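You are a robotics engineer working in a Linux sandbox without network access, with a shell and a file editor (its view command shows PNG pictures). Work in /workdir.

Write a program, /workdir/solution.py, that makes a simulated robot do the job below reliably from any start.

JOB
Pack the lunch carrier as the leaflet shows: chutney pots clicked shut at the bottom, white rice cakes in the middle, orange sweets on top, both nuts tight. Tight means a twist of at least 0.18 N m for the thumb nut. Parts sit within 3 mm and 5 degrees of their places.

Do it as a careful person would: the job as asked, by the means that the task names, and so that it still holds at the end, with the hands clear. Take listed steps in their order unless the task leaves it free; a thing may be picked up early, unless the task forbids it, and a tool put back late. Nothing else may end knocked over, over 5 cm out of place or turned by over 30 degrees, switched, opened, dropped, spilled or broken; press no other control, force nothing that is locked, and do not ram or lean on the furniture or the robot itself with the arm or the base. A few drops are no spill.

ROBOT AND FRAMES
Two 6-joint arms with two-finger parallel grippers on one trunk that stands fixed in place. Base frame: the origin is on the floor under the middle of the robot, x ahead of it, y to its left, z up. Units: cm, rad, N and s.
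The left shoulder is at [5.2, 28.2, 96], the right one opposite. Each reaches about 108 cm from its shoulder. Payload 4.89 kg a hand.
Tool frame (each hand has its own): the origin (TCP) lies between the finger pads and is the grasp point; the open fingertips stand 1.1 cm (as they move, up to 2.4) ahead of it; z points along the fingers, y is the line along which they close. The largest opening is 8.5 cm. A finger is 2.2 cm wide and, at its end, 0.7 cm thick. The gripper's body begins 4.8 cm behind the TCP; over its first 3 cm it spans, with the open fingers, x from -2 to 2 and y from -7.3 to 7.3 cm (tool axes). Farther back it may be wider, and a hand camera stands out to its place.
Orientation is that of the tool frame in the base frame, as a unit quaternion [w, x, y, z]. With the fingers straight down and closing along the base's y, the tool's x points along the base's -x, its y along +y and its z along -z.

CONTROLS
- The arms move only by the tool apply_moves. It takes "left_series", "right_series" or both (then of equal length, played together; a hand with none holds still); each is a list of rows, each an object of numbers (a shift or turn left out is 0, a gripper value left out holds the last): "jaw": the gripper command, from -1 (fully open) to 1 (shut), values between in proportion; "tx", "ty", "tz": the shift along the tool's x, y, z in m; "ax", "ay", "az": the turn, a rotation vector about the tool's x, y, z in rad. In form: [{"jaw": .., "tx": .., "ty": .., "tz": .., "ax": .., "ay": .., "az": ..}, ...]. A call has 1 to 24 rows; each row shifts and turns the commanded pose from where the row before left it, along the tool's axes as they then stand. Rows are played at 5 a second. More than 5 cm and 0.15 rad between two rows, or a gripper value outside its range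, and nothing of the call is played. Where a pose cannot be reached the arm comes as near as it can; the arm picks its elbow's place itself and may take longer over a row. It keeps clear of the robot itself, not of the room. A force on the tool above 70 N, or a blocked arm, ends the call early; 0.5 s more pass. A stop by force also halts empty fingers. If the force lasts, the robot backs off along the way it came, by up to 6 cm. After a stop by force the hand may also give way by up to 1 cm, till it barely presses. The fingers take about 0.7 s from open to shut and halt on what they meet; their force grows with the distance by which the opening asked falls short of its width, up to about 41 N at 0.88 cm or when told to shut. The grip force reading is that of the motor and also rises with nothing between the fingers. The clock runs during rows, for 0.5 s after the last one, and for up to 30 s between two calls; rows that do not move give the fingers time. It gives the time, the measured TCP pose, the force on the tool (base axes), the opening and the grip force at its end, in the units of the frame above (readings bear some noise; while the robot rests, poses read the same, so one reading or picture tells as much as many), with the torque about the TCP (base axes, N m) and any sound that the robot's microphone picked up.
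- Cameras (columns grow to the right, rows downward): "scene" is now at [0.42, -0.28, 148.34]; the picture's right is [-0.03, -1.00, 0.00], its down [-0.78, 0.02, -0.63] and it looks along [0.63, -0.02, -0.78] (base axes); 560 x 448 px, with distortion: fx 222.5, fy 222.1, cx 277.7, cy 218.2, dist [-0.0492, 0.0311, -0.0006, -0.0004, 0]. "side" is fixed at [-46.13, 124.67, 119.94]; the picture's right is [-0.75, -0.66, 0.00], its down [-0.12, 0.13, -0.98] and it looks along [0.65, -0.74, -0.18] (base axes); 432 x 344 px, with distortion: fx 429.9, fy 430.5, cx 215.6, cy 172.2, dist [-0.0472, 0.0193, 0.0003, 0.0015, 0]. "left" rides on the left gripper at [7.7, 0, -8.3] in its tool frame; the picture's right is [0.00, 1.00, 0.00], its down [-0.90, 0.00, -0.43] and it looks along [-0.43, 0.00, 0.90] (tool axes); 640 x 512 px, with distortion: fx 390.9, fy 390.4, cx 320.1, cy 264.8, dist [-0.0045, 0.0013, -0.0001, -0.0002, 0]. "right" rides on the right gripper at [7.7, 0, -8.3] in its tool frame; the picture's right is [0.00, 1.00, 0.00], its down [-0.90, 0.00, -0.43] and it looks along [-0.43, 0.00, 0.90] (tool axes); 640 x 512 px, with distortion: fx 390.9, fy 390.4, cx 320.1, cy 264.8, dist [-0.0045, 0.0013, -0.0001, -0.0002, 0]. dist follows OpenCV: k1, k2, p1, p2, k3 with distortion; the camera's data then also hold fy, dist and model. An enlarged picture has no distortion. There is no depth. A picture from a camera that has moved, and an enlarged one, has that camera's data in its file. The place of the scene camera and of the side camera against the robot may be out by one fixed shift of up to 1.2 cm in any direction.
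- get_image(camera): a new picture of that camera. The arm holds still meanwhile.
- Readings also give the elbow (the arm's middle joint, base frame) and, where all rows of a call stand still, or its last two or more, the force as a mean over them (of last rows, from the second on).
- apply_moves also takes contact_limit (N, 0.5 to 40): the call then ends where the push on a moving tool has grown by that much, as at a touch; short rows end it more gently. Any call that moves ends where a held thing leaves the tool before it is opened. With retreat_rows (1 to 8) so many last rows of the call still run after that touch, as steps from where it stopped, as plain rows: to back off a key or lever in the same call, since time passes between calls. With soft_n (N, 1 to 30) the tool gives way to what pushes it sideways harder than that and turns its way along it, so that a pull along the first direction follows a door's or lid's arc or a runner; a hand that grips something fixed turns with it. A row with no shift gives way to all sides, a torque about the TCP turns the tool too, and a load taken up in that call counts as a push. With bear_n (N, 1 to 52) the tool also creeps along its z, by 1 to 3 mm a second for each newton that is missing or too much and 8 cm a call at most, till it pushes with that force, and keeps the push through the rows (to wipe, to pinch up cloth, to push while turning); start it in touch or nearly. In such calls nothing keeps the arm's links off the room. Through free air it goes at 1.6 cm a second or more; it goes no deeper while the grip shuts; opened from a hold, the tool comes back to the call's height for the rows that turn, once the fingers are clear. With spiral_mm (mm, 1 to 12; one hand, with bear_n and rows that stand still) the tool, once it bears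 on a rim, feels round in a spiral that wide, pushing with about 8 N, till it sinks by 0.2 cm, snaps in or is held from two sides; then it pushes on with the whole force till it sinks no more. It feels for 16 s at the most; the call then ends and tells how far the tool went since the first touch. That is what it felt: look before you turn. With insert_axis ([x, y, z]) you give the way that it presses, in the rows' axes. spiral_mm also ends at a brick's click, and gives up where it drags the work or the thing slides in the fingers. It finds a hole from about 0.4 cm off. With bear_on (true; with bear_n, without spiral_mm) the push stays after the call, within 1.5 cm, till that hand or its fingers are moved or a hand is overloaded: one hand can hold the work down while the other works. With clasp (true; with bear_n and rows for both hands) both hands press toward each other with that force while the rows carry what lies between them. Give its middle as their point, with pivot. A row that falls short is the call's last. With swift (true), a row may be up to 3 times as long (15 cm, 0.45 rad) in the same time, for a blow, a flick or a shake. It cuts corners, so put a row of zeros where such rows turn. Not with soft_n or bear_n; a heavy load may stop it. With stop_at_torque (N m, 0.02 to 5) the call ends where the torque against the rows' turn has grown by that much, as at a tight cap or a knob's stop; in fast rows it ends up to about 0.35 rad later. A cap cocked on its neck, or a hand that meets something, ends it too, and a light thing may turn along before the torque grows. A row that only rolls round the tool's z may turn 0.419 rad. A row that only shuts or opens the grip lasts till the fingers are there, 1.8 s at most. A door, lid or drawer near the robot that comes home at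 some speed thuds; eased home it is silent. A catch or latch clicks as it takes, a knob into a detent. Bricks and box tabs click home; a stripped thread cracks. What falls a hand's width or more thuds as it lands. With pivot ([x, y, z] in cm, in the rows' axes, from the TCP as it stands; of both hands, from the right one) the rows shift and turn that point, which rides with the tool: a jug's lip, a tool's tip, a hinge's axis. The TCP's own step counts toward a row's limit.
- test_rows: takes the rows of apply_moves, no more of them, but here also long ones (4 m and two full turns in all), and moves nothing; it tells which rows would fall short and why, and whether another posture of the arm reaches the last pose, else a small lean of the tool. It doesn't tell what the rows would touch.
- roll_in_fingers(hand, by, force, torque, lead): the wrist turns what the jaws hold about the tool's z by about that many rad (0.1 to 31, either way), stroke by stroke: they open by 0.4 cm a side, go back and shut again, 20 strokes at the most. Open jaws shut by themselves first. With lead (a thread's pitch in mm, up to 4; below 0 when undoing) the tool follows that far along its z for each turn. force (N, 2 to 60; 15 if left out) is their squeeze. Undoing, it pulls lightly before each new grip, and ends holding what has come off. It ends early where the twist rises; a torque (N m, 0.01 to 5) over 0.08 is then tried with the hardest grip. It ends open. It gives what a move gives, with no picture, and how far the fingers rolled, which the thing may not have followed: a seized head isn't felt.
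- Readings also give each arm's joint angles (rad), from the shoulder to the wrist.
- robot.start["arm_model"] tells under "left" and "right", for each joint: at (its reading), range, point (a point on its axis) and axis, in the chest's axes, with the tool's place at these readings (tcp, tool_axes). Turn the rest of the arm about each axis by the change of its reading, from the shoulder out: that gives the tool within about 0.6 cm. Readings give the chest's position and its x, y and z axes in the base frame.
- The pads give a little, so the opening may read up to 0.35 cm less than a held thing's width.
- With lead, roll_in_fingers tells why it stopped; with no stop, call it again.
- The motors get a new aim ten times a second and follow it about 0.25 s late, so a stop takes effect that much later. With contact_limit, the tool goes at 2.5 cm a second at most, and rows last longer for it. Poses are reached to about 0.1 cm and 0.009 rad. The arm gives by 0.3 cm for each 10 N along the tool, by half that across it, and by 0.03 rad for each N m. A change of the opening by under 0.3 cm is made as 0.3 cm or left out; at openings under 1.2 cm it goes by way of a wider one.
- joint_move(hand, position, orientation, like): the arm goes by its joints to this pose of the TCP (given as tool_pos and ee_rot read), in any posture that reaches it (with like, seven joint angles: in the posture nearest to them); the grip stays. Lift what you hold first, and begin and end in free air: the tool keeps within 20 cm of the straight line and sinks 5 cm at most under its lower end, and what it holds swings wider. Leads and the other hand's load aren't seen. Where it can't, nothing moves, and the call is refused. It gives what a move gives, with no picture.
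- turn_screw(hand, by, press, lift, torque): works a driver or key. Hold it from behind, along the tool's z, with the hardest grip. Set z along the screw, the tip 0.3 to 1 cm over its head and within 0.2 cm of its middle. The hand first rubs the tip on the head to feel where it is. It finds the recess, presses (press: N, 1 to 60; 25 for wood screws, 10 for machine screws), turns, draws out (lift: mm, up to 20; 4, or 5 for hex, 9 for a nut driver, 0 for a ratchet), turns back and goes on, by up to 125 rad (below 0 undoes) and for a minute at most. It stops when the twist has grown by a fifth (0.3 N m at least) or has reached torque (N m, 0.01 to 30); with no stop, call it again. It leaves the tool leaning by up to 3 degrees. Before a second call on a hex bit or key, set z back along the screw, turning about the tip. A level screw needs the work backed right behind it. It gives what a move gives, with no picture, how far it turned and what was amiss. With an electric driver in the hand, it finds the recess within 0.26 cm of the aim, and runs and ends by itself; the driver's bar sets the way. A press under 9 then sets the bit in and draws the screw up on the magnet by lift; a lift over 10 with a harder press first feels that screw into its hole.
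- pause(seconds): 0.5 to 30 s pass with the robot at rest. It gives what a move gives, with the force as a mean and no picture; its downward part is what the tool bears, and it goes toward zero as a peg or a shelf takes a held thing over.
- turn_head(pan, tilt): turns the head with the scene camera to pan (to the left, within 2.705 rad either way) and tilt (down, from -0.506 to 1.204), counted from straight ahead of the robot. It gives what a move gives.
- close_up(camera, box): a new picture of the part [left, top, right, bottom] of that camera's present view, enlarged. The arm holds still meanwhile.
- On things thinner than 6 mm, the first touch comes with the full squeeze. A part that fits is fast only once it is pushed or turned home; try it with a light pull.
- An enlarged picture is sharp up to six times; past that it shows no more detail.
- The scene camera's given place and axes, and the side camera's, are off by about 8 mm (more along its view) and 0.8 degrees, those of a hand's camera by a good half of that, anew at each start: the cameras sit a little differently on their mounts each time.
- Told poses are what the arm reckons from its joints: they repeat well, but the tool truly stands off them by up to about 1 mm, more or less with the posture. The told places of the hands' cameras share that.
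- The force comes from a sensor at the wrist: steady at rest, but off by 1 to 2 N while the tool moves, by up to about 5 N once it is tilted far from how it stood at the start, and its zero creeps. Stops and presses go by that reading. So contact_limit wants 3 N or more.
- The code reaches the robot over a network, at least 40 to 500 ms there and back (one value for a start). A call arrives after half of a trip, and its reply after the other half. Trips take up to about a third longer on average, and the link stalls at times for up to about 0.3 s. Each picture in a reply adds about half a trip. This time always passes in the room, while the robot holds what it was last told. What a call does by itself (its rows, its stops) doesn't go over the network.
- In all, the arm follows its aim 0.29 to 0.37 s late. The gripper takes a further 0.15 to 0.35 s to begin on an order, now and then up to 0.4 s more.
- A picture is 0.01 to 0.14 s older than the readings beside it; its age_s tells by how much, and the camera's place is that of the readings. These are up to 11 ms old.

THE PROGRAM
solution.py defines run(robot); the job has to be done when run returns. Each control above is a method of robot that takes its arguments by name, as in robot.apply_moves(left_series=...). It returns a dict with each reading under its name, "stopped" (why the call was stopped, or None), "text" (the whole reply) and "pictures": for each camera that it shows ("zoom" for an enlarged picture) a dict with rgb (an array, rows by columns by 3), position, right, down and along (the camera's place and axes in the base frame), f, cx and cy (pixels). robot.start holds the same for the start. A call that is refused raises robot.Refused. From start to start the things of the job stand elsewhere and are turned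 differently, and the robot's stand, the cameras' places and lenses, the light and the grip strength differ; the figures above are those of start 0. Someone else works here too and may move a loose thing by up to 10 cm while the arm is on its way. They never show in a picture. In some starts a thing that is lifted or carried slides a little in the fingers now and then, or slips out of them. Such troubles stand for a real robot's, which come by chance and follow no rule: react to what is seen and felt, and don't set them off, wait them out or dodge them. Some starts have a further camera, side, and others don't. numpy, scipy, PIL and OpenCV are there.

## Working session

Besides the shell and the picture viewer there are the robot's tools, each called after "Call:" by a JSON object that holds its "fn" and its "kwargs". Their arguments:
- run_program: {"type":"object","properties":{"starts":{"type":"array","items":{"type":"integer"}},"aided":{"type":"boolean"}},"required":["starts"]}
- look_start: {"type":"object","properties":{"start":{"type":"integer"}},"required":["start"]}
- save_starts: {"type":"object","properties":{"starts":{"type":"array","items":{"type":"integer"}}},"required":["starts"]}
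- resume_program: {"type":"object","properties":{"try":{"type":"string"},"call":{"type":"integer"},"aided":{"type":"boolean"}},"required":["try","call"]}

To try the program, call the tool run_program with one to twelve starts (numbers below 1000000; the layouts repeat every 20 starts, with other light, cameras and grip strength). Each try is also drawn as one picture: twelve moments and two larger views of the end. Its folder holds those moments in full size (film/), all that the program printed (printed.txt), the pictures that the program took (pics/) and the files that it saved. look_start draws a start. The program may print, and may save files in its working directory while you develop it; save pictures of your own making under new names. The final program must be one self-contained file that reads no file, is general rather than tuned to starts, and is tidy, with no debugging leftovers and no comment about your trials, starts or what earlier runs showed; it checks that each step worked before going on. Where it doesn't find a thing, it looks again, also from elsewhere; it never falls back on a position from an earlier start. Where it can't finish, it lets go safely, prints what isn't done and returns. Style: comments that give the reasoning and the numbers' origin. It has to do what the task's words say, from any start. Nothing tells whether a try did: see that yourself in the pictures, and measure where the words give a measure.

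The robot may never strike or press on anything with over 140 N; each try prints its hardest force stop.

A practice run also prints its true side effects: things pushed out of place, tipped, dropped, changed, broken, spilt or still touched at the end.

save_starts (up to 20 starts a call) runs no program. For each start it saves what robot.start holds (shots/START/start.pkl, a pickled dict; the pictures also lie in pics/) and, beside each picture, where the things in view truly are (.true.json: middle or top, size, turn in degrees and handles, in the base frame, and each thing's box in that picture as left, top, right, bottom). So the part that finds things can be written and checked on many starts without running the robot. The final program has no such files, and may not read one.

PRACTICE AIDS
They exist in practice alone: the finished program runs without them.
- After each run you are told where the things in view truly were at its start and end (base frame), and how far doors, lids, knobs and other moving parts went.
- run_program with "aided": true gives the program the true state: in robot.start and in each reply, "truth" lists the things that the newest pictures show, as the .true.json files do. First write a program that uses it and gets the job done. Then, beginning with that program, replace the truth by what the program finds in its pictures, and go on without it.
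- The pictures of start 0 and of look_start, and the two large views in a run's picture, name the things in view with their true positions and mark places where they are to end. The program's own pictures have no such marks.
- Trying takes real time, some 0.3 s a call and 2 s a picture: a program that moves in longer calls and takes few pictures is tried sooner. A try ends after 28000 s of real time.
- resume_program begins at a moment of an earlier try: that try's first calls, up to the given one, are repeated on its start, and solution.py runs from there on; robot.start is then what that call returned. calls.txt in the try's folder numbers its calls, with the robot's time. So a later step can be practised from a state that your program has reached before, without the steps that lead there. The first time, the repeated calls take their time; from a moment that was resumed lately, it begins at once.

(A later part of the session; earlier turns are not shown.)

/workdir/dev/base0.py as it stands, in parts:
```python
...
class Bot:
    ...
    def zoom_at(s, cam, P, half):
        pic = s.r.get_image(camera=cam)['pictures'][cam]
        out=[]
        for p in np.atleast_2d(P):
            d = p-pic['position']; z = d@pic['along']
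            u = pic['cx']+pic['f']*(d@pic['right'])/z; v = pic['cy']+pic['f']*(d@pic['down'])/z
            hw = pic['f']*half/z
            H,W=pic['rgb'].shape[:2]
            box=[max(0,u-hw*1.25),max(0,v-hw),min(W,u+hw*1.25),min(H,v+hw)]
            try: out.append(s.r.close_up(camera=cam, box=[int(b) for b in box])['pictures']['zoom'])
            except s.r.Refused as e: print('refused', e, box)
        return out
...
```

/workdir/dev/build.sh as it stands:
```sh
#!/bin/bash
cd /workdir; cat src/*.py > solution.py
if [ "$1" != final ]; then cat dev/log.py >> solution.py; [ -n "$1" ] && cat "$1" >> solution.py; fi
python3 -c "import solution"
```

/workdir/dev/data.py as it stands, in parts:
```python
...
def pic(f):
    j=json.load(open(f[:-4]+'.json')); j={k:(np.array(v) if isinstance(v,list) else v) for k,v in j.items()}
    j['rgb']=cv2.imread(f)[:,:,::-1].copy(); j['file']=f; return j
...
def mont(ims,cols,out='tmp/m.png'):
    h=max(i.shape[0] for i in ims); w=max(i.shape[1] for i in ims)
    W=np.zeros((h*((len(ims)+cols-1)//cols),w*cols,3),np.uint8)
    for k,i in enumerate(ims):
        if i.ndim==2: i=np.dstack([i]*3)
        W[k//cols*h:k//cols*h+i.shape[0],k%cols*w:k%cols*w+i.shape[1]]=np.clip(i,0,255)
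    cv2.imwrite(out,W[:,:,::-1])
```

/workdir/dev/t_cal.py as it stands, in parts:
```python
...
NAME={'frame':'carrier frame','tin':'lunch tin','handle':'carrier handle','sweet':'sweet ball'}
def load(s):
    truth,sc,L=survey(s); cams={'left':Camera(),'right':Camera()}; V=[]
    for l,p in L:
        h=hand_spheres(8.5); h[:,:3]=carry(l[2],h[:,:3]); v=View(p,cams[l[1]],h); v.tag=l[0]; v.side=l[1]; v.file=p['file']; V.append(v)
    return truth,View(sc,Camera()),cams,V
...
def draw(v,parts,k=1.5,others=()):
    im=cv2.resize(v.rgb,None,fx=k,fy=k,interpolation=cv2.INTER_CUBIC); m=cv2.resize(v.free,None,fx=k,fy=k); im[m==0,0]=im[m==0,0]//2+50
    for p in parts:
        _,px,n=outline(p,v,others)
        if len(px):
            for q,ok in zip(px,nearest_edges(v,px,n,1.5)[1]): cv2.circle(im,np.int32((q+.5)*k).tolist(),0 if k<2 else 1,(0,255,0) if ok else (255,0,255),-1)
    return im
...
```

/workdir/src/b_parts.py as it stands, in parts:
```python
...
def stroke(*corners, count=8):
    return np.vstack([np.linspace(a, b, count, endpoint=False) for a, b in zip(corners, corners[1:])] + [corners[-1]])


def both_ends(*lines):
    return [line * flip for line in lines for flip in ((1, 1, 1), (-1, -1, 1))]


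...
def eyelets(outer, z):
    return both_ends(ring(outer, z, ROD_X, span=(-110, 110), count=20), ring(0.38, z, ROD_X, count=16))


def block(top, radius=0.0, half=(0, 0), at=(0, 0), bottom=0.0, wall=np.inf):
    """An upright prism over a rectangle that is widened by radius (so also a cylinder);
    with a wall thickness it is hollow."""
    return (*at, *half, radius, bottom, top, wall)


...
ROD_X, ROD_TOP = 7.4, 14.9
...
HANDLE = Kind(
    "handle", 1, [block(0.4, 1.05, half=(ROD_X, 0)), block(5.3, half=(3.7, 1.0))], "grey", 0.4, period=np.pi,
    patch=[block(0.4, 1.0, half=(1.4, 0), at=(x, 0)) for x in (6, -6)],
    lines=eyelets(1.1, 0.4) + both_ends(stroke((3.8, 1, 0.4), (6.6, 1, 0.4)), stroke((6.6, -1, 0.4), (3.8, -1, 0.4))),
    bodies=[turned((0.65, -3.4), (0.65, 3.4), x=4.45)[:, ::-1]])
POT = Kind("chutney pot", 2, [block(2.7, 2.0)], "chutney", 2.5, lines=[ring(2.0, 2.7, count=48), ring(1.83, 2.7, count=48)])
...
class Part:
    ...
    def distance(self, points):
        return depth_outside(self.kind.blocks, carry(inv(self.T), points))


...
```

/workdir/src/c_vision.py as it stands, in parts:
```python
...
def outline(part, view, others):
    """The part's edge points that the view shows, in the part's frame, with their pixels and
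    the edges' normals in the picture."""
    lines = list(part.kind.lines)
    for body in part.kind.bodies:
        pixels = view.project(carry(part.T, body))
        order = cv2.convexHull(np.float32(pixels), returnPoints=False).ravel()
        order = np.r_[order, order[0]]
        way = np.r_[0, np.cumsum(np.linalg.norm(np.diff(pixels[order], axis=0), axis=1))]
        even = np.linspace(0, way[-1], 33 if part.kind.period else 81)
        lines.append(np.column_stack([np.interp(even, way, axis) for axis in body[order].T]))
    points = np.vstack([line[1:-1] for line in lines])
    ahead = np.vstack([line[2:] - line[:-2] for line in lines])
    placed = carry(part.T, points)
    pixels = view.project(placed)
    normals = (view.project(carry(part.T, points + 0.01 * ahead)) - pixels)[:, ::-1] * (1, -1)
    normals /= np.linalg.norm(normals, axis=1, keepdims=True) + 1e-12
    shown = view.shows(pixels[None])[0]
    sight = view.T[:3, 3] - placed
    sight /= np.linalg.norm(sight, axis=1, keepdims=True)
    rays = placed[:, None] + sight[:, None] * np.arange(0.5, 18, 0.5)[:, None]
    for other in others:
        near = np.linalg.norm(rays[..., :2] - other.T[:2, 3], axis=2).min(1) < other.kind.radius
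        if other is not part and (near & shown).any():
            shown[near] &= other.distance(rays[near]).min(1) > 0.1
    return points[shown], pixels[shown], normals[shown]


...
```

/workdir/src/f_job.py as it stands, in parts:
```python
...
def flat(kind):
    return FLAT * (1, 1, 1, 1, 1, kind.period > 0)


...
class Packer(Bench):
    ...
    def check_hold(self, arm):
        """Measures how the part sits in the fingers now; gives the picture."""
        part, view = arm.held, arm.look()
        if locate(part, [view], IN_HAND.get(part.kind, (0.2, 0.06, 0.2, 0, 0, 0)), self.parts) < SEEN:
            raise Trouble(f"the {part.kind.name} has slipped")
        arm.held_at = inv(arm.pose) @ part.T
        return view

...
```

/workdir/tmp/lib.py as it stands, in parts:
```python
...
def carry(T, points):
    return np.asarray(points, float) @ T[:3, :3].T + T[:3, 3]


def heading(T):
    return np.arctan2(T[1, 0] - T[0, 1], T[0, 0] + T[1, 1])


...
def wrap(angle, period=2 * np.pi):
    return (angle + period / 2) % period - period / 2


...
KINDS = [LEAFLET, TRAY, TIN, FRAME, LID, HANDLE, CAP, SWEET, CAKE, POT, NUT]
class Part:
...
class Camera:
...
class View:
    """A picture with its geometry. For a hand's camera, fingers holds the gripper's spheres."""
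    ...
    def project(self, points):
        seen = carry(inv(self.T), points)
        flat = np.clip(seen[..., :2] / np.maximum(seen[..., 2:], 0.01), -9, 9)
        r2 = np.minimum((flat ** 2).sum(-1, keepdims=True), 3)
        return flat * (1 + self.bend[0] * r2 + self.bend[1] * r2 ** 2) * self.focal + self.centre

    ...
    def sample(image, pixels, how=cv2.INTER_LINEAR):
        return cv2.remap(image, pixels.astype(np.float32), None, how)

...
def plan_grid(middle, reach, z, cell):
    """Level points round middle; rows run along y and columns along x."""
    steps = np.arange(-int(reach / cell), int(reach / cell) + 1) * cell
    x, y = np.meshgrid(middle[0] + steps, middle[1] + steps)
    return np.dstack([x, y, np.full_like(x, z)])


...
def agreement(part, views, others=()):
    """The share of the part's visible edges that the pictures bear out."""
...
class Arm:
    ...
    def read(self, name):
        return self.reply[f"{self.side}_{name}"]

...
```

View /workdir/start0/pics/000_scene.png

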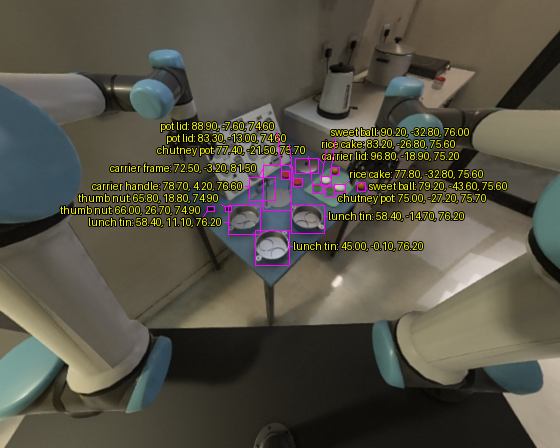

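```bash
cd /workdir && cat dev/fake.py dev/data.py dev/mont.py dev/map.py; sed -n 1,80p dev/t_cal.py; dev/build.sh; ls runs | head -80
```

```text
import sys,time; sys.path.insert(0,'dev')
from data import *
G=lib(); globals().update(G)
np.set_printoptions(precision=1,suppress=True,linewidth=200)
class Fake:
    Refused=ValueError
    def __init__(s,n):
        s.start=pickle.load(open(f'shots/{n}/start.pkl','rb')); s.st=dict(s.start); s.T={}; s.rows=0
    def apply_moves(s,**k):
        h='left' if 'left_series' in k else 'right'; arm=s.P.arms[h=='right']; T=s.T.get(h,arm.pose)
        for r in k[h+'_series']:
            g=lambda *a:np.array([r.get(x,0) for x in a]); s.rows+=1
            assert np.linalg.norm(g('tx','ty','tz'))<=.05 and np.linalg.norm(g('ax','ay','az'))<=.42,r
            T=T@pose(g('tx','ty','tz')*100,g('ax','ay','az'))
            if 'jaw' in r:
                w=(1-r['jaw'])*4.25; gr=GRIPS.get(s.kind); s.st[h+'_grip_width']=gr.width if gr and abs(w-gr.asked)<.01 else w
        s.T[h]=T; s.st[h+'_tool_pos']=T[:3,3]; s.st[h+'_ee_rot']=np.roll(Rotation.from_matrix(T[:3,:3]).as_quat(),1)
        return dict(s.st,stopped=None,text='',heard='snap')
G['locate']=lambda *a,**k:1.; G['agreement']=lambda *a,**k:1.; Arm.look=lambda s:None; G['print']=lambda *a:None
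pt=plan_transfer; last={}
def ptl(arms,part,*a,**k):
    r=pt(arms,part,*a,**k); last[part]=r; return r
G['plan_transfer']=ptl
pick=Packer.pick
def pk(s,arm,part,grasp,*a):
    s.robot.kind=part.kind; r=last[part]
    out.append('%s%s %s%.0f %.1f'%('*' if sys._getframe(1).f_code.co_name=='set_aside' else '',part.kind.name.split()[-1][:4],arm.side[0].upper(),np.degrees(np.arcsin(-grasp[2,0]))+0,r[0])); pick(s,arm,part,grasp,*a)
Packer.pick=pk
def screw(s,arm,goal,h): s.lower(arm,goal,h); s.let_go(arm,7)
Packer.screw_on=screw
def world(s,n):
    f=f'tmp/table{n}.pkl'
    if not os.path.exists(f):
        import t_det; t=t_det.loadc(n)[2]; pickle.dump((t.T,t.kind.blocks),open(f,'wb'))
    T,b=pickle.load(open(f,'rb')); s.set_table(Part(Kind('table',1,b,None,0),T))
    for arm in s.arms: arm.move(s.rest(arm))
    out.append(str([len([1 for v in s.overview(a,0)]) for a in s.arms]))
    s.parts=[Part(KINDS[i],T) for i,T in pickle.load(open(f'tmp/parts{n}.pkl','rb'))]; s.stack=s.all(FRAME)
Arm.look=lambda s:1
if __name__=='__main__':
  for n in map(int,sys.argv[1:]):
    out=[]; R=Fake(n); R.kind=None; P=R.P=Packer(R); Packer.prepare=lambda s,*a:world(s,n); t=time.time()
    try: P.pack()
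    except Trouble as e: out.append('TROUBLE '+str(e))
    print(n,'|'.join(out),'rows',R.rows,'%.0fs'%(time.time()-t),flush=True)
import json,glob,pickle,numpy as np,cv2,os
def pic(f):
    j=json.load(open(f[:-4]+'.json')); j={k:(np.array(v) if isinstance(v,list) else v) for k,v in j.items()}
    j['rgb']=cv2.imread(f)[:,:,::-1].copy(); j['file']=f; return j
def folder(s): return glob.glob(f'runs/01[234]_start{s}')[0]
def survey(s):
    d=folder(s); rect,truth,log=pickle.load(open(d+'/log.pkl','rb'))
    fs=[f for f in sorted(glob.glob(d+'/pics/*.png')) if '/000_' not in f]
    return truth,pic(fs[0]),[(l,pic(f)) for l,f in zip(log,fs[1:])]
def lib(*names):
    g={}
    src=''.join(open(f).read() for f in sorted(glob.glob('src/*.py')))
    open('tmp/lib.py','w').write(src); exec(compile(src,'tmp/lib.py','exec'),g); g.pop('__doc__',None); return g
def mont(ims,cols,out='tmp/m.png'):
    h=max(i.shape[0] for i in ims); w=max(i.shape[1] for i in ims)
    W=np.zeros((h*((len(ims)+cols-1)//cols),w*cols,3),np.uint8)
    for k,i in enumerate(ims):
        if i.ndim==2: i=np.dstack([i]*3)
        W[k//cols*h:k//cols*h+i.shape[0],k%cols*w:k%cols*w+i.shape[1]]=np.clip(i,0,255)
    cv2.imwrite(out,W[:,:,::-1])
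import sys
from PIL import Image, ImageDraw
# usage: mont.py out cols scale rot files...
out,cols,scale,rot=sys.argv[1],int(sys.argv[2]),float(sys.argv[3]),int(sys.argv[4])
fs=sys.argv[5:]
ims=[Image.open(f).convert('RGB').rotate(rot) for f in fs]
w=int(max(i.width for i in ims)*scale);h=int(max(i.height for i in ims)*scale)
rows=(len(ims)+cols-1)//cols
W=Image.new('RGB',(cols*w,rows*h))
for k,(f,i) in enumerate(zip(fs,ims)):
    i=i.resize((int(i.width*scale),int(i.height*scale)),Image.LANCZOS)
    ImageDraw.Draw(i).text((3,3),'/'.join(f.split('/')[-3::2]),fill=(255,255,0))
    W.paste(i,((k%cols)*w,(k//cols)*h))
W.save(out)
import json,glob,numpy as np,cv2
def truth(s):
    T=[]
    for f in glob.glob(f'shots/{s}/pics/*.true.json'):
        for t in json.load(open(f))['things']:
            if not any(t['name']==u['name'] and np.linalg.norm(np.subtract(t['centre'],u['centre']))<.3 for u in T): T.append(t)
    return T
if __name__=='__main__':
    ims=[]
    col={'carrier frame':(0,0,0),'lunch tin':(128,128,128),'carrier lid':(255,0,0),'carrier handle':(255,0,255),'chutney pot':(0,160,0),'rice cake':(200,200,0),'sweet ball':(0,140,255),'pot lid':(0,0,255),'thumb nut':(0,0,0)}
    for s in range(20):
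        im=np.full((330,400,3),255,np.uint8); k=3.6
        P=lambda x,y:(int(200-y*k),int(330-(x-25)*k))
        T=truth(s)
        for t in T:
            x,y,_=t['centre']; c=col.get(t['name'],(0,255,255))
            cv2.circle(im,P(x,y),int(t['size'][1]/2*k),c,1)
            if t['size'][0]>10:
                a=np.radians(t['yaw']); cv2.line(im,P(x+8.4*np.cos(a),y+8.4*np.sin(a)),P(x-8.4*np.cos(a),y-8.4*np.sin(a)),c,1)
        cv2.drawMarker(im,P(75,0),(0,0,0)); cv2.putText(im,f'{s} n={len(T)}',(3,15),0,.5,(0,0,0)); im[-1]=0; im[:,-1]=0
        ims.append(im)
    cv2.imwrite('tmp/map.png',np.vstack([np.hstack(ims[i:i+5]) for i in range(0,20,5)]))
import sys,time; sys.path.insert(0,'dev')
from data import *
globals().update(lib())
np.set_printoptions(precision=2,suppress=True,linewidth=200)
NAME={'frame':'carrier frame','tin':'lunch tin','handle':'carrier handle','sweet':'sweet ball'}
def load(s):
    truth,sc,L=survey(s); cams={'left':Camera(),'right':Camera()}; V=[]
    for l,p in L:
        h=hand_spheres(8.5); h[:,:3]=carry(l[2],h[:,:3]); v=View(p,cams[l[1]],h); v.tag=l[0]; v.side=l[1]; v.file=p['file']; V.append(v)
    return truth,View(sc,Camera()),cams,V
def err(part,truth):
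    T=[t for t in truth if t['name']==NAME.get(part.kind.name,part.kind.name)]
    if not T: return np.r_[part.T[:3,3],np.degrees(heading(part.T))]
    t=min(T,key=lambda t:np.linalg.norm(t['centre'][:2]-part.T[:2,3]))
    return np.r_[part.T[:3,3]-[*t['centre'][:2],t['foot_top_z'][0]],np.degrees(wrap(heading(part.T)-np.radians(t['yaw']),part.kind.period)) if part.kind.period else 0]
def draw(v,parts,k=1.5,others=()):
    im=cv2.resize(v.rgb,None,fx=k,fy=k,interpolation=cv2.INTER_CUBIC); m=cv2.resize(v.free,None,fx=k,fy=k); im[m==0,0]=im[m==0,0]//2+50
    for p in parts:
        _,px,n=outline(p,v,others)
        if len(px):
            for q,ok in zip(px,nearest_edges(v,px,n,1.5)[1]): cv2.circle(im,np.int32((q+.5)*k).tolist(),0 if k<2 else 1,(0,255,0) if ok else (255,0,255),-1)
    return im
def crop(v,p,half=3.2,size=240,others=(),dots=True):
    c=carry(p.T,(0,0,p.kind.height/2)); q=v.project(c); k=size/2/(half*v.focal[0]/carry(inv(v.T),c)[2])
    M=np.array([[k,0,size/2-k*q[0]],[0,k,size/2-k*q[1]]]); im=cv2.warpAffine(v.rgb,M,(size,size),flags=cv2.INTER_CUBIC)
    _,px,n=outline(p,v,others)
    if len(px) and dots:
        for a in px[::2]: cv2.circle(im,np.rint(M@[*a,1]).astype(int).tolist(),0,(255,0,255),-1)
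    return im
if __name__=='__main__':
  for s in map(int,sys.argv[1:]):
    truth,sc,cams,V=load(s); t0=time.time()
    table=find_table([sc],75.); high=[v for v in V if v.tag=='high']
    for c in cams.values(): c.table_tint=learn_table_tint([v for v in high if v.camera is c],table)
    pr=propose(TIN,high,table,5); tins=[Part(TIN,T) for _,T in pr[:3]]
    cs=list(cams.values())
    adjust(tins,high,(1,1,2,0,0,.2),(12,9,6,4,3,2),cameras=cs)
    [v.mask_fingers() for v in V]; tins=[t for t in tins if agreement(t,high)>.6]
    adjust(tins,[v for v in V if v.tag!='low'],(1,1,2,0,0,.2),(6,4,3,2,1.5,1.5),cameras=cs)
    z=np.mean([t.T[2,3] for t in tins]); tb=find_table(high,z)
    print(s,np.array([p[0] for p in pr]),'z %.2f'%z,'xy',np.array([err(t,truth)[:2] for t in tins]).ravel(),'q',np.array([agreement(t,V) for t in tins]),*[c.mount[:3,3] for c in cs],'%.1fs'%(time.time()-t0))
    if 0:print('    ',*[np.r_[t.T[:2,3],np.degrees(heading(t.T)),t.kind.blocks[0][2:4]].round(1) for t in(table,tb)],*[c.table_tint for c in cs])
    pickle.dump((z,[(c.mount,c.table_tint) for c in cs]),open(f'tmp/cal{s}.pkl','wb'))
  mont([draw(V[i],tins,1) for i in(0,2,5,12,14,17)],3)
002_start0
003_start0
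004_start0
005_start0
006_start0
007_start0
008_start0
009_start0
010_start0
011_start0
012_start0
013_start1
013_start10
013_start2
013_start3
013_start4
013_start5
013_start6
013_start7
013_start8
013_start9
014_start11
014_start12
014_start13
014_start14
014_start15
014_start16
014_start17
014_start18
014_start19
015_start0
```

Call:
{"fn": "run_program", "kwargs": {"starts": [0], "aided": true}}

```text
start 0: the program ran to its end; ended at 128 s after 58 calls; force stops 0; side effects: tf handle is still touched; picture: runs/016_start0/film.png
truly, at the start (base frame, cm): carrier frame middle [72.5, -3.2, 81.5], turned -44.0 degrees; lunch tin middle [58.4, -14.7, 76.2], turned 44.0 degrees; lunch tin middle [45.0, -0.1, 76.2], turned -42.0 degrees; lunch tin middle [58.4, 11.1, 76.2], turned -41.0 degrees; carrier lid middle [96.8, -18.9, 75.2], turned -46.0 degrees; carrier handle middle [78.7, 4.2, 76.6], turned -43.0 degrees; chutney pot middle [75.0, -27.2, 75.7], turned -43.0 degrees; rice cake middle [77.8, -32.8, 75.6], turned 138.0 degrees; sweet ball middle [79.2, -43.6, 75.6], turned 32.0 degrees; chutney pot middle [77.4, -21.5, 75.7], turned 138.0 degrees; rice cake middle [83.2, -26.8, 75.6], turned 138.0 degrees; sweet ball middle [90.2, -32.8, 76.0], turned -122.0 degrees; pot lid middle [83.3, -13.0, 74.6], turned 128.0 degrees; thumb nut middle [66.0, 26.7, 74.9], turned -93.0 degrees; pot lid middle [88.9, -7.6, 74.6], turned 161.0 degrees; thumb nut middle [65.8, 18.8, 74.9], turned 71.0 degrees
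truly, at the end (base frame, cm): carrier frame middle [72.5, -3.2, 81.5], turned -44.0 degrees; lunch tin middle [58.4, -14.7, 76.2], turned 44.0 degrees; lunch tin middle [45.0, -0.1, 76.2], turned -42.0 degrees; lunch tin middle [58.4, 11.1, 76.2], turned -41.0 degrees; carrier lid middle [96.8, -18.9, 75.2], turned -46.0 degrees; carrier handle middle [70.4, 33.1, 77.1], turned 23.0 degrees; chutney pot middle [75.0, -27.2, 75.7], turned -43.0 degrees; rice cake middle [77.8, -32.8, 75.6], turned 138.0 degrees; sweet ball middle [79.2, -43.6, 75.6], turned 32.0 degrees; chutney pot middle [77.4, -21.5, 75.7], turned 138.0 degrees; rice cake middle [83.2, -26.8, 75.6], turned 138.0 degrees; sweet ball middle [90.2, -32.8, 76.0], turned -122.0 degrees; pot lid middle [83.3, -13.0, 74.6], turned 128.0 degrees; thumb nut middle [66.0, 26.7, 74.9], turned -93.0 degrees; pot lid middle [88.9, -7.6, 74.6], turned 161.0 degrees; thumb nut middle [65.8, 18.8, 74.9], turned 71.0 degrees
TROUBLE the handle does not go down
```

```bash
cd /workdir && cat runs/016_start0/log.txt | cut -c1-260; ls runs/016_start0/pics | tail -8
```

```text
   0    0.0 PREPARE
   2    5.5 CALIBRATE
   3    6.4      apply l  [39.55, 41.54, 110.97] F [-0.1, -0.2, 0.1] Mz -0.02 w 8.51 g 0.0  
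  21   38.3   mount [ 0.18 -0.08 -0.23] z 74.03138127924105
  21   38.3 CALIBRATE
  22   39.8      apply r  [39.57, -46.59, 111.02] F [0.2, 0.1, 0.0] Mz -0.02 w 8.51 g 0.1  
  41   73.2   mount [-0.01  0.11  0.43] z 73.99974018515233
  41   73.2 TAKE_STOCK
  41   73.2   found 18 leaflet[86.1  4.  74. ] tray[ 80.6 -29.9  74. ] tin[58.4 11.  74. ] tin[45.  -0.1 74. ] tin[ 58.4 -14.7  74. ] frame[72.5 -3.2 74. ] carrier lid[ 96.8 -18.9  74. ] handle[78.7  4.1 74. ] pot lid[88.9 -7.7 74. ] pot lid[ 83.3 -13.   74. ]
  41   73.2   plan handle [78.67  4.14] cost inf 0.1s
  41   73.2 SET_ASIDE handle
  41   73.2   plan handle [78.67  4.14] cost 0.01 left lean -0 yaw -43 -> 22 [70.12 32.87 74.02] 0.0s
  42   96.1      apply l  [39.52, 41.52, 111.01] F [0.3, -0.1, -0.2] Mz -0.01 w 3.04 g 0.0  
  45  105.6   fit pick handle q 0.74 moved [0.02 0.   0.  ] [ 0.   0.  -0.2] err [-0.04 -0.05  0.07] tilt 0 yaw -0.1
  48  110.8      apply l {'contact_limit': 5} [78.66, 4.16, 79.83] F [0.2, -0.4, 1.0] Mz 0.01 w 3.04 g 0.0  
  49  112.2      apply l  [78.65, 4.16, 79.84] F [-0.1, -0.5, 0.9] Mz 0.0 w 1.35 g 41.4  
  51  113.7   fit check_hold handle q 0.64 moved [-0.01  0.05  0.51] [ 0.   3.3 -0.2] err [-0.19  0.02  0.52] tilt 0 yaw -0.3
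  54  121.6   fit check_hold handle q 0.64 moved [ 0.05 -0.05 -0.04] [-0.4  0.6  0.5] err [-0.11 -0.07  0.46] tilt 3 yaw -0.3
  58  128.4      apply l {'contact_limit': 4} [70.57, 33.1, 80.24] F [0.3, -0.4, -1.1] Mz -0.01 w 1.35 g 40.8  the force on the tool changed by as much as was as
  58  128.4 !! TROUBLE in set_aside the handle does not go down
  58  128.4 real 111 s
052_right.json
052_right.png
058_left.json
058_left.png
066_left.json
066_left.png
070_left.json
070_left.png
```

View /workdir/runs/016_start0/film.png

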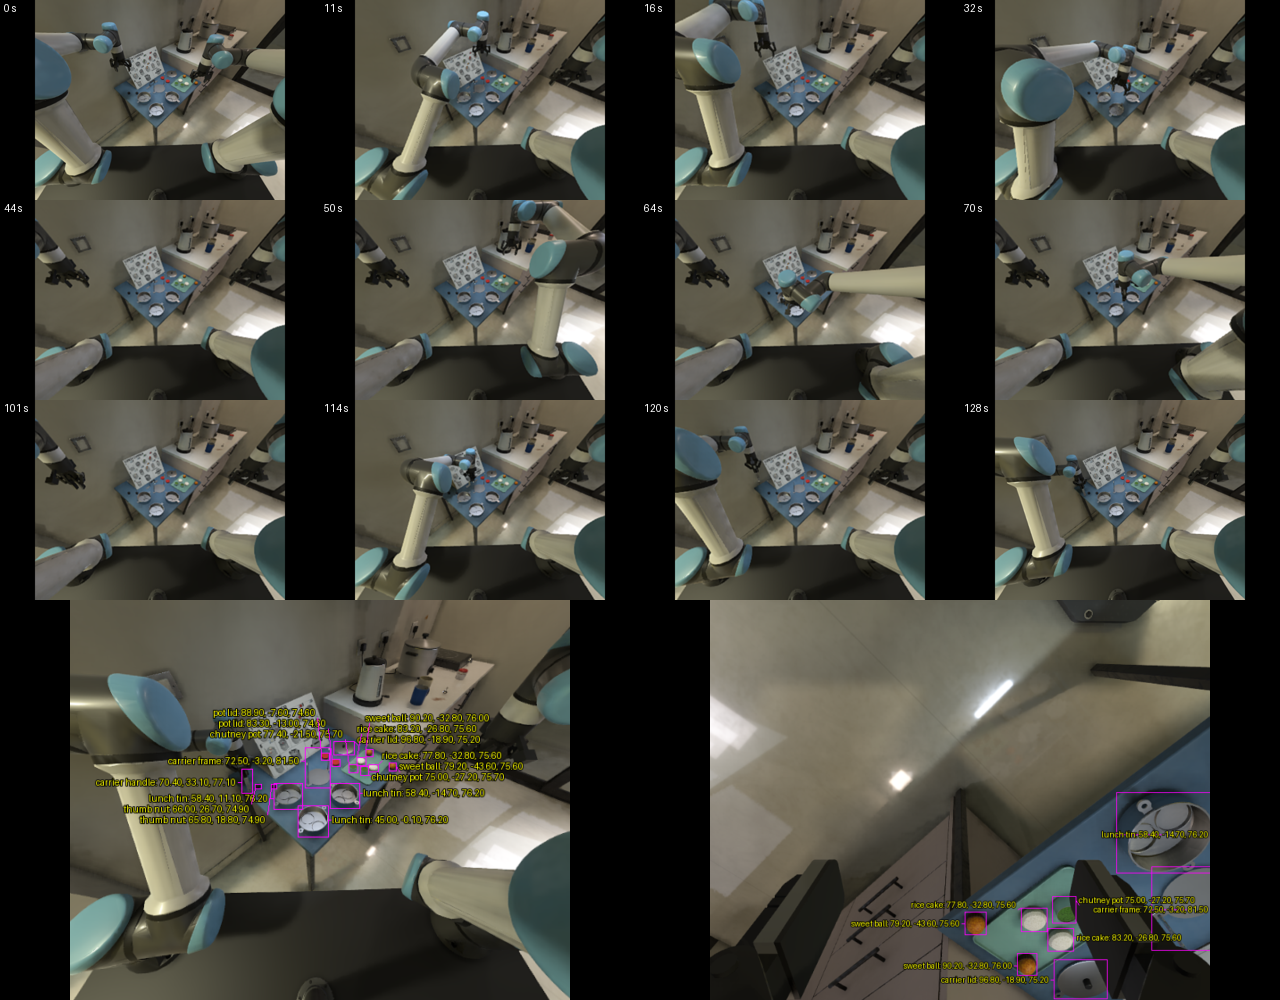

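```bash
cd /workdir && ls runs/016_start0/pics/*.png | wc -l; ls runs/016_start0/pics/*.png | head -30 | xargs -n1 basename | tr '\n' ' '; sed -n 1,12p runs/016_start0/calls.txt | cut -c1-150; tail -20 runs/016_start0/calls.txt | cut -c1-120; ls runs/016_start0; cat runs/016_start0/pics/066_left.json
```

```text
25
000_left.png 000_right.png 000_scene.png 000_side.png 007_left.png 009_left.png 012_left.png 014_left.png 017_left.png 019_left.png 022_left.png 024_left.png 027_left.png 032_right.png 035_right.png 037_right.png 040_right.png 042_right.png 045_right.png 047_right.png 050_right.png 052_right.png 058_left.png 066_left.png 070_left.png 1 2.9 s apply_moves
2 5.5 s apply_moves
3 6.4 s apply_moves
4 10.7 s apply_moves
5 11.0 s get_image
6 13.2 s apply_moves
7 13.4 s get_image
8 16.0 s apply_moves
9 16.2 s get_image
10 19.0 s apply_moves
11 19.1 s get_image
12 25.0 s apply_moves
39 70.2 s get_image
40 73.2 s apply_moves
41 73.4 s get_image
42 96.1 s apply_moves
43 101.5 s apply_moves
44 105.6 s apply_moves
45 105.7 s get_image
46 107.0 s apply_moves
47 108.1 s apply_moves
48 110.8 s apply_moves
49 112.2 s apply_moves
50 113.7 s apply_moves
51 113.8 s get_image
52 119.7 s apply_moves
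53 121.6 s apply_moves
54 121.8 s get_image
55 123.0 s apply_moves
56 124.2 s apply_moves
57 125.3 s apply_moves
58 128.4 s apply_moves
calls.txt
film
film.png
fits.pkl
log.txt
pics
printed.txt
solution.py
{"position": [72.94, 9.47, 90.2], "right": [0.6797, 0.7335, 0.0014], "down": [0.6621, -0.6144, 0.4292], "along": [0.3157, -0.2908, -0.9032], "f": 390.9, "cx": 320.1, "cy": 264.8, "fy": 390.4, "dist": [-0.0045, 0.0013, -0.0001, -0.0002, 0], "model": "radial", "age_s": 0.02}
```

```bash
cd /workdir && cat > dev/fit.py <<'EOF'
import sys,time; sys.path.insert(0,'dev')
from t_cal import *
KN={k.name:k for k in KINDS}
def fits(run):
    d='runs/'+run; F=pickle.load(open(d+'/fits.pkl','rb'))
    calls=[int(l.split()[0]) for l in open(d+'/calls.txt') if 'get_image' in l or 'close_up' in l]
    fs=[f for f in sorted(glob.glob(d+'/pics/*.png'),key=lambda f:int(os.path.basename(f).split('_')[0])) if '/000_' not in f]
    m=dict(zip(calls,fs))
    for f in F: f['files']=[m.get(int(v[0].split('_')[0])) for v in f['views']]; f['n']=int(f['views'][-1][0].split('_')[0]); f['run']=run
    return F
def setup(f):
    V=[]
    for (n,mount,tint,fing,truth),file in zip(f['views'],f['files']):
        c=Camera(); c.mount,c.table_tint=mount,tint; v=View(pic(file),c,fing); v.truth=truth; V.append(v)
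    return Part(KN[f['kind']],f['T0']),V,[Part(KN[k],T) for k,T in f['others'] if k in KN]
def terr(part,truth):
    T=[t for t in truth or [] if t['name']==NAME.get(part.kind.name,part.kind.name)]
    if not T: return np.full(5,np.nan)
    c=carry(part.T,(0,0,part.kind.height/2)); t=min(T,key=lambda t:np.linalg.norm(t['centre']-c))
    return np.r_[c-t['centre'],np.degrees(wrap(heading(part.T)-np.radians(t['yaw']),np.pi)) if part.kind.period else 0,t['tilt']]
if __name__=='__main__':
    ims=[]; k=float(os.environ.get('K',1))
    for f in fits(sys.argv[1]):
        if str(f['n']) in sys.argv[2:] and len(f['views'])<4:
            p,V,O=setup(f); q=Part(p.kind,f['T'])
            for x in ((p,q) if not os.environ.get('AFTER') else (q,)):
                im=draw(V[-1],[x],k,O); cv2.putText(im,'%d %s %s %.2f'%(f['n'],f['by'],f['kind'],agreement(x,V,O)),(5,20),0,.6,(255,255,0),2); ims.append(im)
    mont(ims,int(os.environ.get('C',2)))
EOF
K=1.4 python3 dev/fit.py 016_start0 45 51
```

```text
(no output)
```

View /workdir/tmp/m.png

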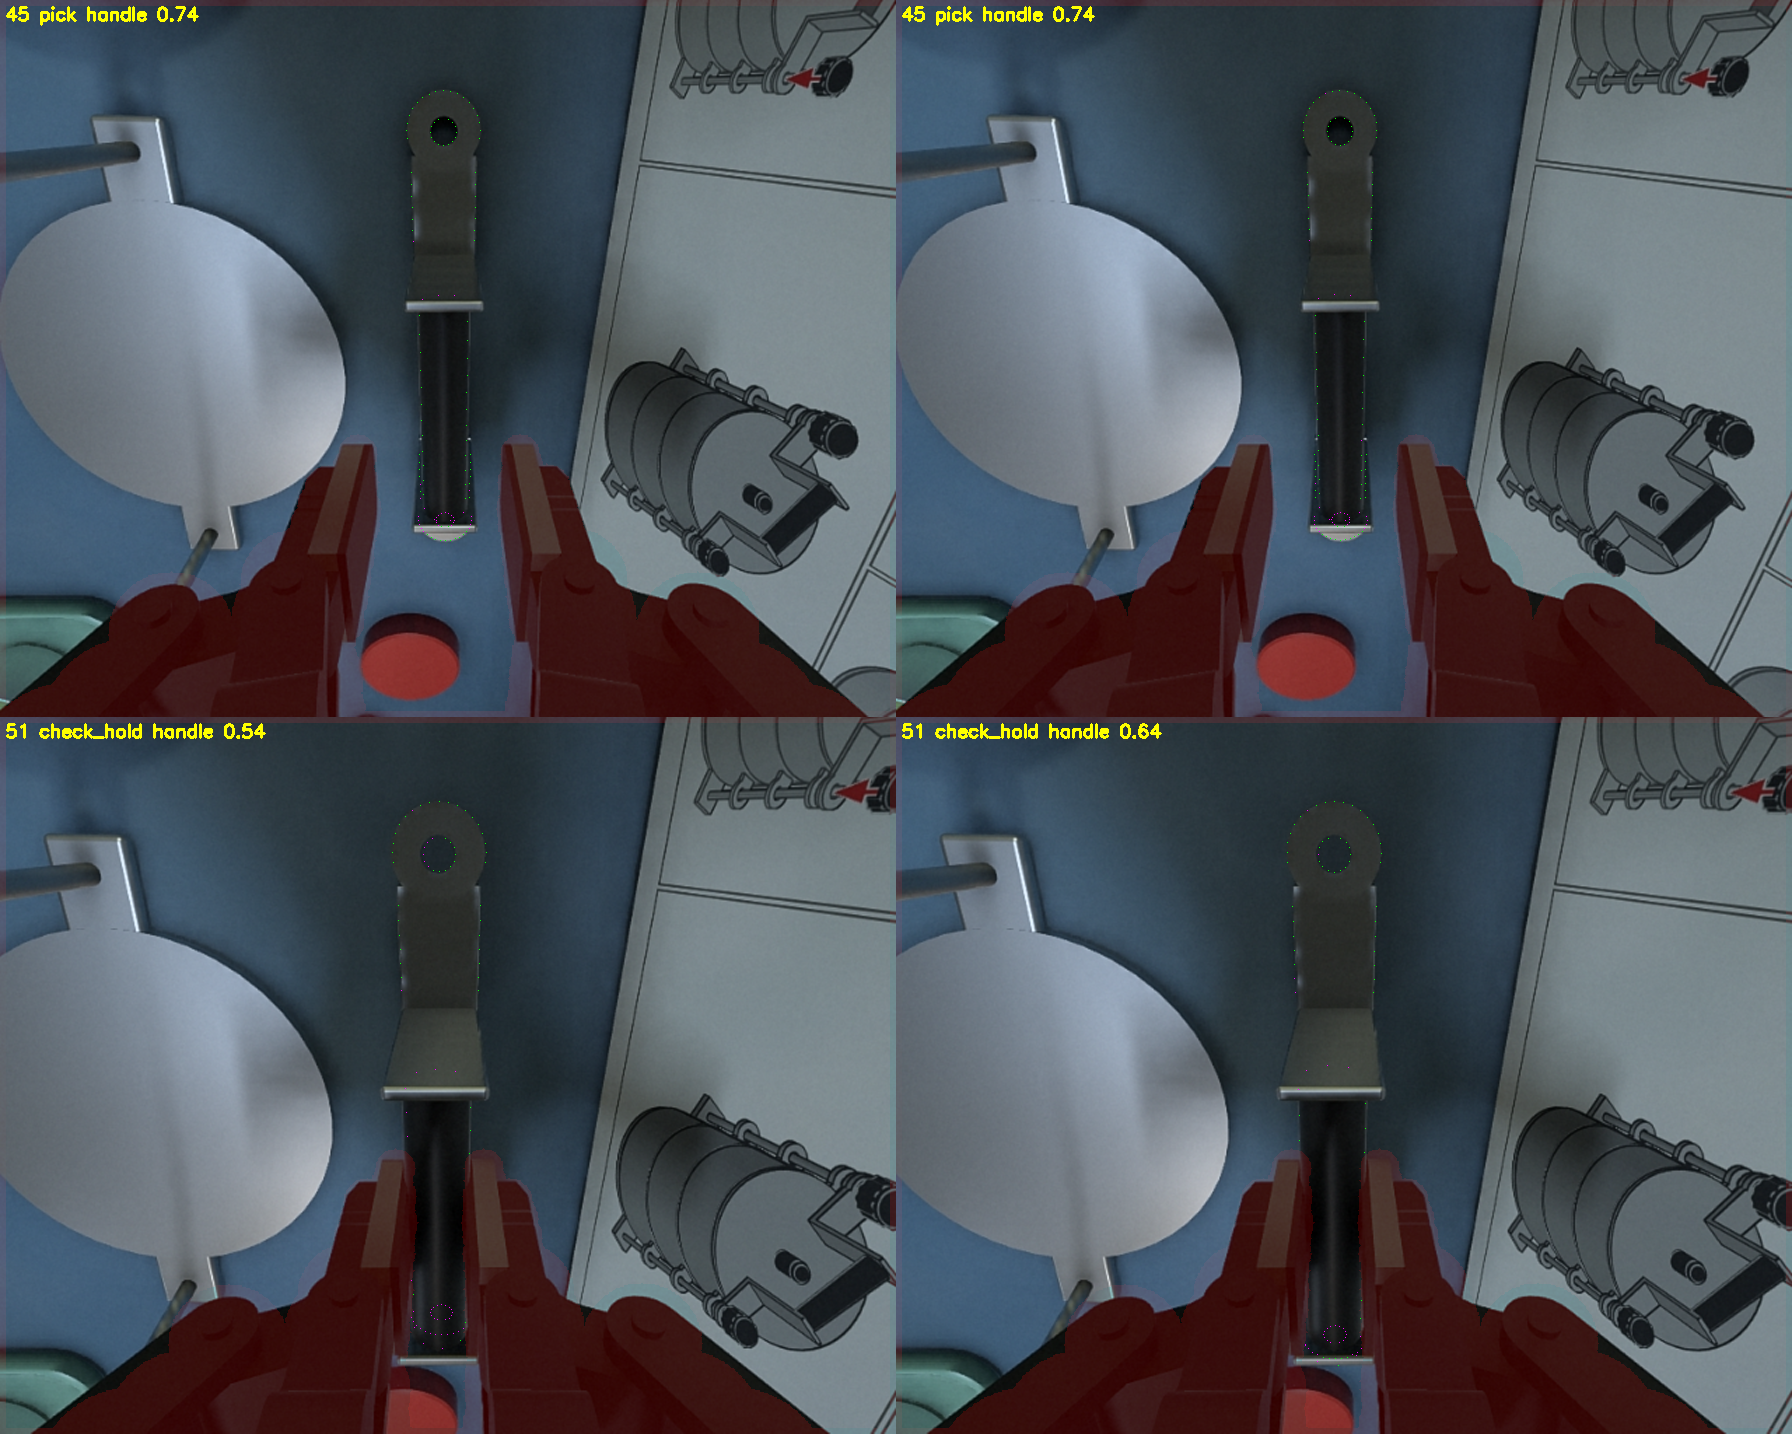

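```bash
cd /workdir && cat > tmp/h.py <<'EOF'
import sys; sys.path.insert(0,'dev')
from fit import *
F=[f for f in fits('016_start0') if f['n'] in(45,51) and len(f['views'])<4]
ims=[]
for f in F:
    p,V,O=setup(f); v=V[0]
    for z in (5.3,):
      for xc in (-3.55,3.55):
        g=plan_grid((xc,0),1.5,z,0.008); im=v.sample(v.rgb,v.project(carry(p.T,g)),cv2.INTER_CUBIC); im=np.clip(im*1.6,0,255).astype(np.uint8)
        n=im.shape[0]//2
        for d in np.arange(-1.4,1.5,.2):
            a=int(n+d/0.008); im[a,::4]=(255,255,0) if abs(d)<.01 else (0,160,0); im[::4,a]=(255,255,0) if abs(d)<.01 else (0,160,0)
        ims.append(im)
mont(ims,4)
EOF
python3 tmp/h.py
```

```text
(no output)
```

View /workdir/tmp/m.png

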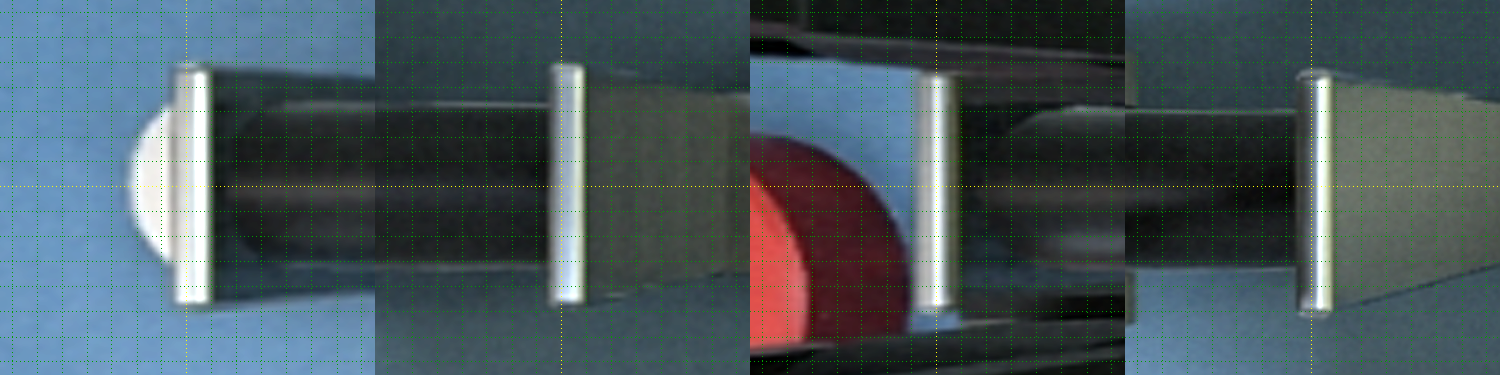

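```bash
cd /workdir && python3 - <<'EOF'
import re
def sub(f,a,b):
    s=open(f).read(); assert s.count(a)==1,(f,a,s.count(a)); open(f,'w').write(s.replace(a,b))
sub('src/b_parts.py','''    "handle", 1, [block(0.4, 1.05, half=(ROD_X, 0)), block(5.3, half=(3.7, 1.0))], "grey", 0.4, period=np.pi,
    patch=[block(0.4, 1.0, half=(1.4, 0), at=(x, 0)) for x in (6, -6)],
    lines=eyelets(1.1, 0.4) + both_ends(stroke((3.8, 1, 0.4), (6.6, 1, 0.4)), stroke((6.6, -1, 0.4), (3.8, -1, 0.4))),
''','''    "handle", 1, [block(0.4, 1.05, half=(ROD_X, 0)), block(5.1, half=(3.5, 0.65), bottom=3.8)]
    + [block(5.3, half=(0.2, 1.0), at=(x, 0)) for x in (3.55, -3.55)], "grey", 0.4, period=np.pi,
    patch=[block(0.4, 1.0, half=(1.4, 0), at=(x, 0)) for x in (6, -6)],
    lines=eyelets(1.1, 0.4) + both_ends(*[stroke((6.6, y, 0.4), (3.7, y, 0.4), (3.7, y, 5.2)) for y in (0.98, -0.98)],
                                        *[stroke((x, -1, 5.27), (x, 1, 5.27), count=6) for x in (3.44, 3.71)]),
''')
sub('src/c_vision.py','''    for other in others:
        near =''','''    if part.kind.period == np.pi:   # the blocks of these parts are exact enough to hide their own edges
        shown &= part.distance(rays).min(1) > -0.05
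    for other in others:
        near =''')
sub('src/f_job.py','IN_HAND.get(part.kind, (0.2, 0.06, 0.2, 0, 0, 0))','flat(part.kind) / 4')
EOF
cat > dev/sub.py <<'EOF'
def sub(f,a,b):
    f='/workdir/'+f; s=open(f).read(); assert s.count(a)==1,(f,a[:60],s.count(a)); open(f,'w').write(s.replace(a,b))
def cut(f,a,z,b):
    f='/workdir/'+f; s=open(f).read(); assert s.count(a)==1,(f,a[:60],s.count(a)); i=s.index(a); j=s.index(z,i+1) if z else len(s); open(f,'w').write(s[:i]+b+s[j:])
EOF
dev/build.sh
```

```text
(no output)
```

Call:
{"fn": "run_program", "kwargs": {"starts": [0], "aided": true}}

```text
start 0: the program ran to its end; ended at 273 s after 152 calls; force stops 0; side effects: tf cap0 is still touched; picture: runs/017_start0/film.png
truly, at the start (base frame, cm): carrier frame middle [72.5, -3.2, 81.5], turned -44.0 degrees; lunch tin middle [58.4, -14.7, 76.2], turned 44.0 degrees; lunch tin middle [45.0, -0.1, 76.2], turned -42.0 degrees; lunch tin middle [58.4, 11.1, 76.2], turned -41.0 degrees; carrier lid middle [96.8, -18.9, 75.2], turned -46.0 degrees; carrier handle middle [78.7, 4.2, 76.6], turned -43.0 degrees; chutney pot middle [75.0, -27.2, 75.7], turned -43.0 degrees; rice cake middle [77.8, -32.8, 75.6], turned 138.0 degrees; sweet ball middle [79.2, -43.6, 75.6], turned 32.0 degrees; chutney pot middle [77.4, -21.5, 75.7], turned 138.0 degrees; rice cake middle [83.2, -26.8, 75.6], turned 138.0 degrees; sweet ball middle [90.2, -32.8, 76.0], turned -122.0 degrees; pot lid middle [83.3, -13.0, 74.6], turned 128.0 degrees; thumb nut middle [66.0, 26.7, 74.9], turned -93.0 degrees; pot lid middle [88.9, -7.6, 74.6], turned 161.0 degrees; thumb nut middle [65.8, 18.8, 74.9], turned 71.0 degrees
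truly, at the end (base frame, cm): carrier frame middle [72.5, -3.2, 81.5], turned -44.0 degrees; lunch tin middle [72.6, -3.2, 76.8], turned -44.0 degrees; lunch tin middle [45.0, -0.1, 76.2], turned -42.0 degrees; lunch tin middle [58.4, 11.1, 76.2], turned -41.0 degrees; carrier lid middle [96.8, -18.9, 75.2], turned -46.0 degrees; carrier handle middle [78.7, 4.2, 76.6], turned -43.0 degrees; chutney pot middle [74.7, -1.2, 76.3], turned 53.0 degrees; rice cake middle [77.8, -32.8, 75.6], turned 138.0 degrees; sweet ball middle [79.2, -43.6, 75.6], turned 32.0 degrees; chutney pot middle [70.6, -5.6, 76.3], turned -94.0 degrees; rice cake middle [83.2, -26.8, 75.6], turned 138.0 degrees; sweet ball middle [90.2, -32.8, 76.0], turned -122.0 degrees; pot lid middle [74.7, -1.2, 79.1], turned 165.0 degrees; thumb nut middle [66.0, 26.7, 74.9], turned -93.0 degrees; pot lid middle [70.6, -5.6, 77.4], turned 126.0 degrees; thumb nut middle [65.8, 18.8, 74.9], turned 71.0 degrees
heard snap [1.8, 0.2, 4.3] -0.19278946935487795
TROUBLE the carrier is not where it was
```

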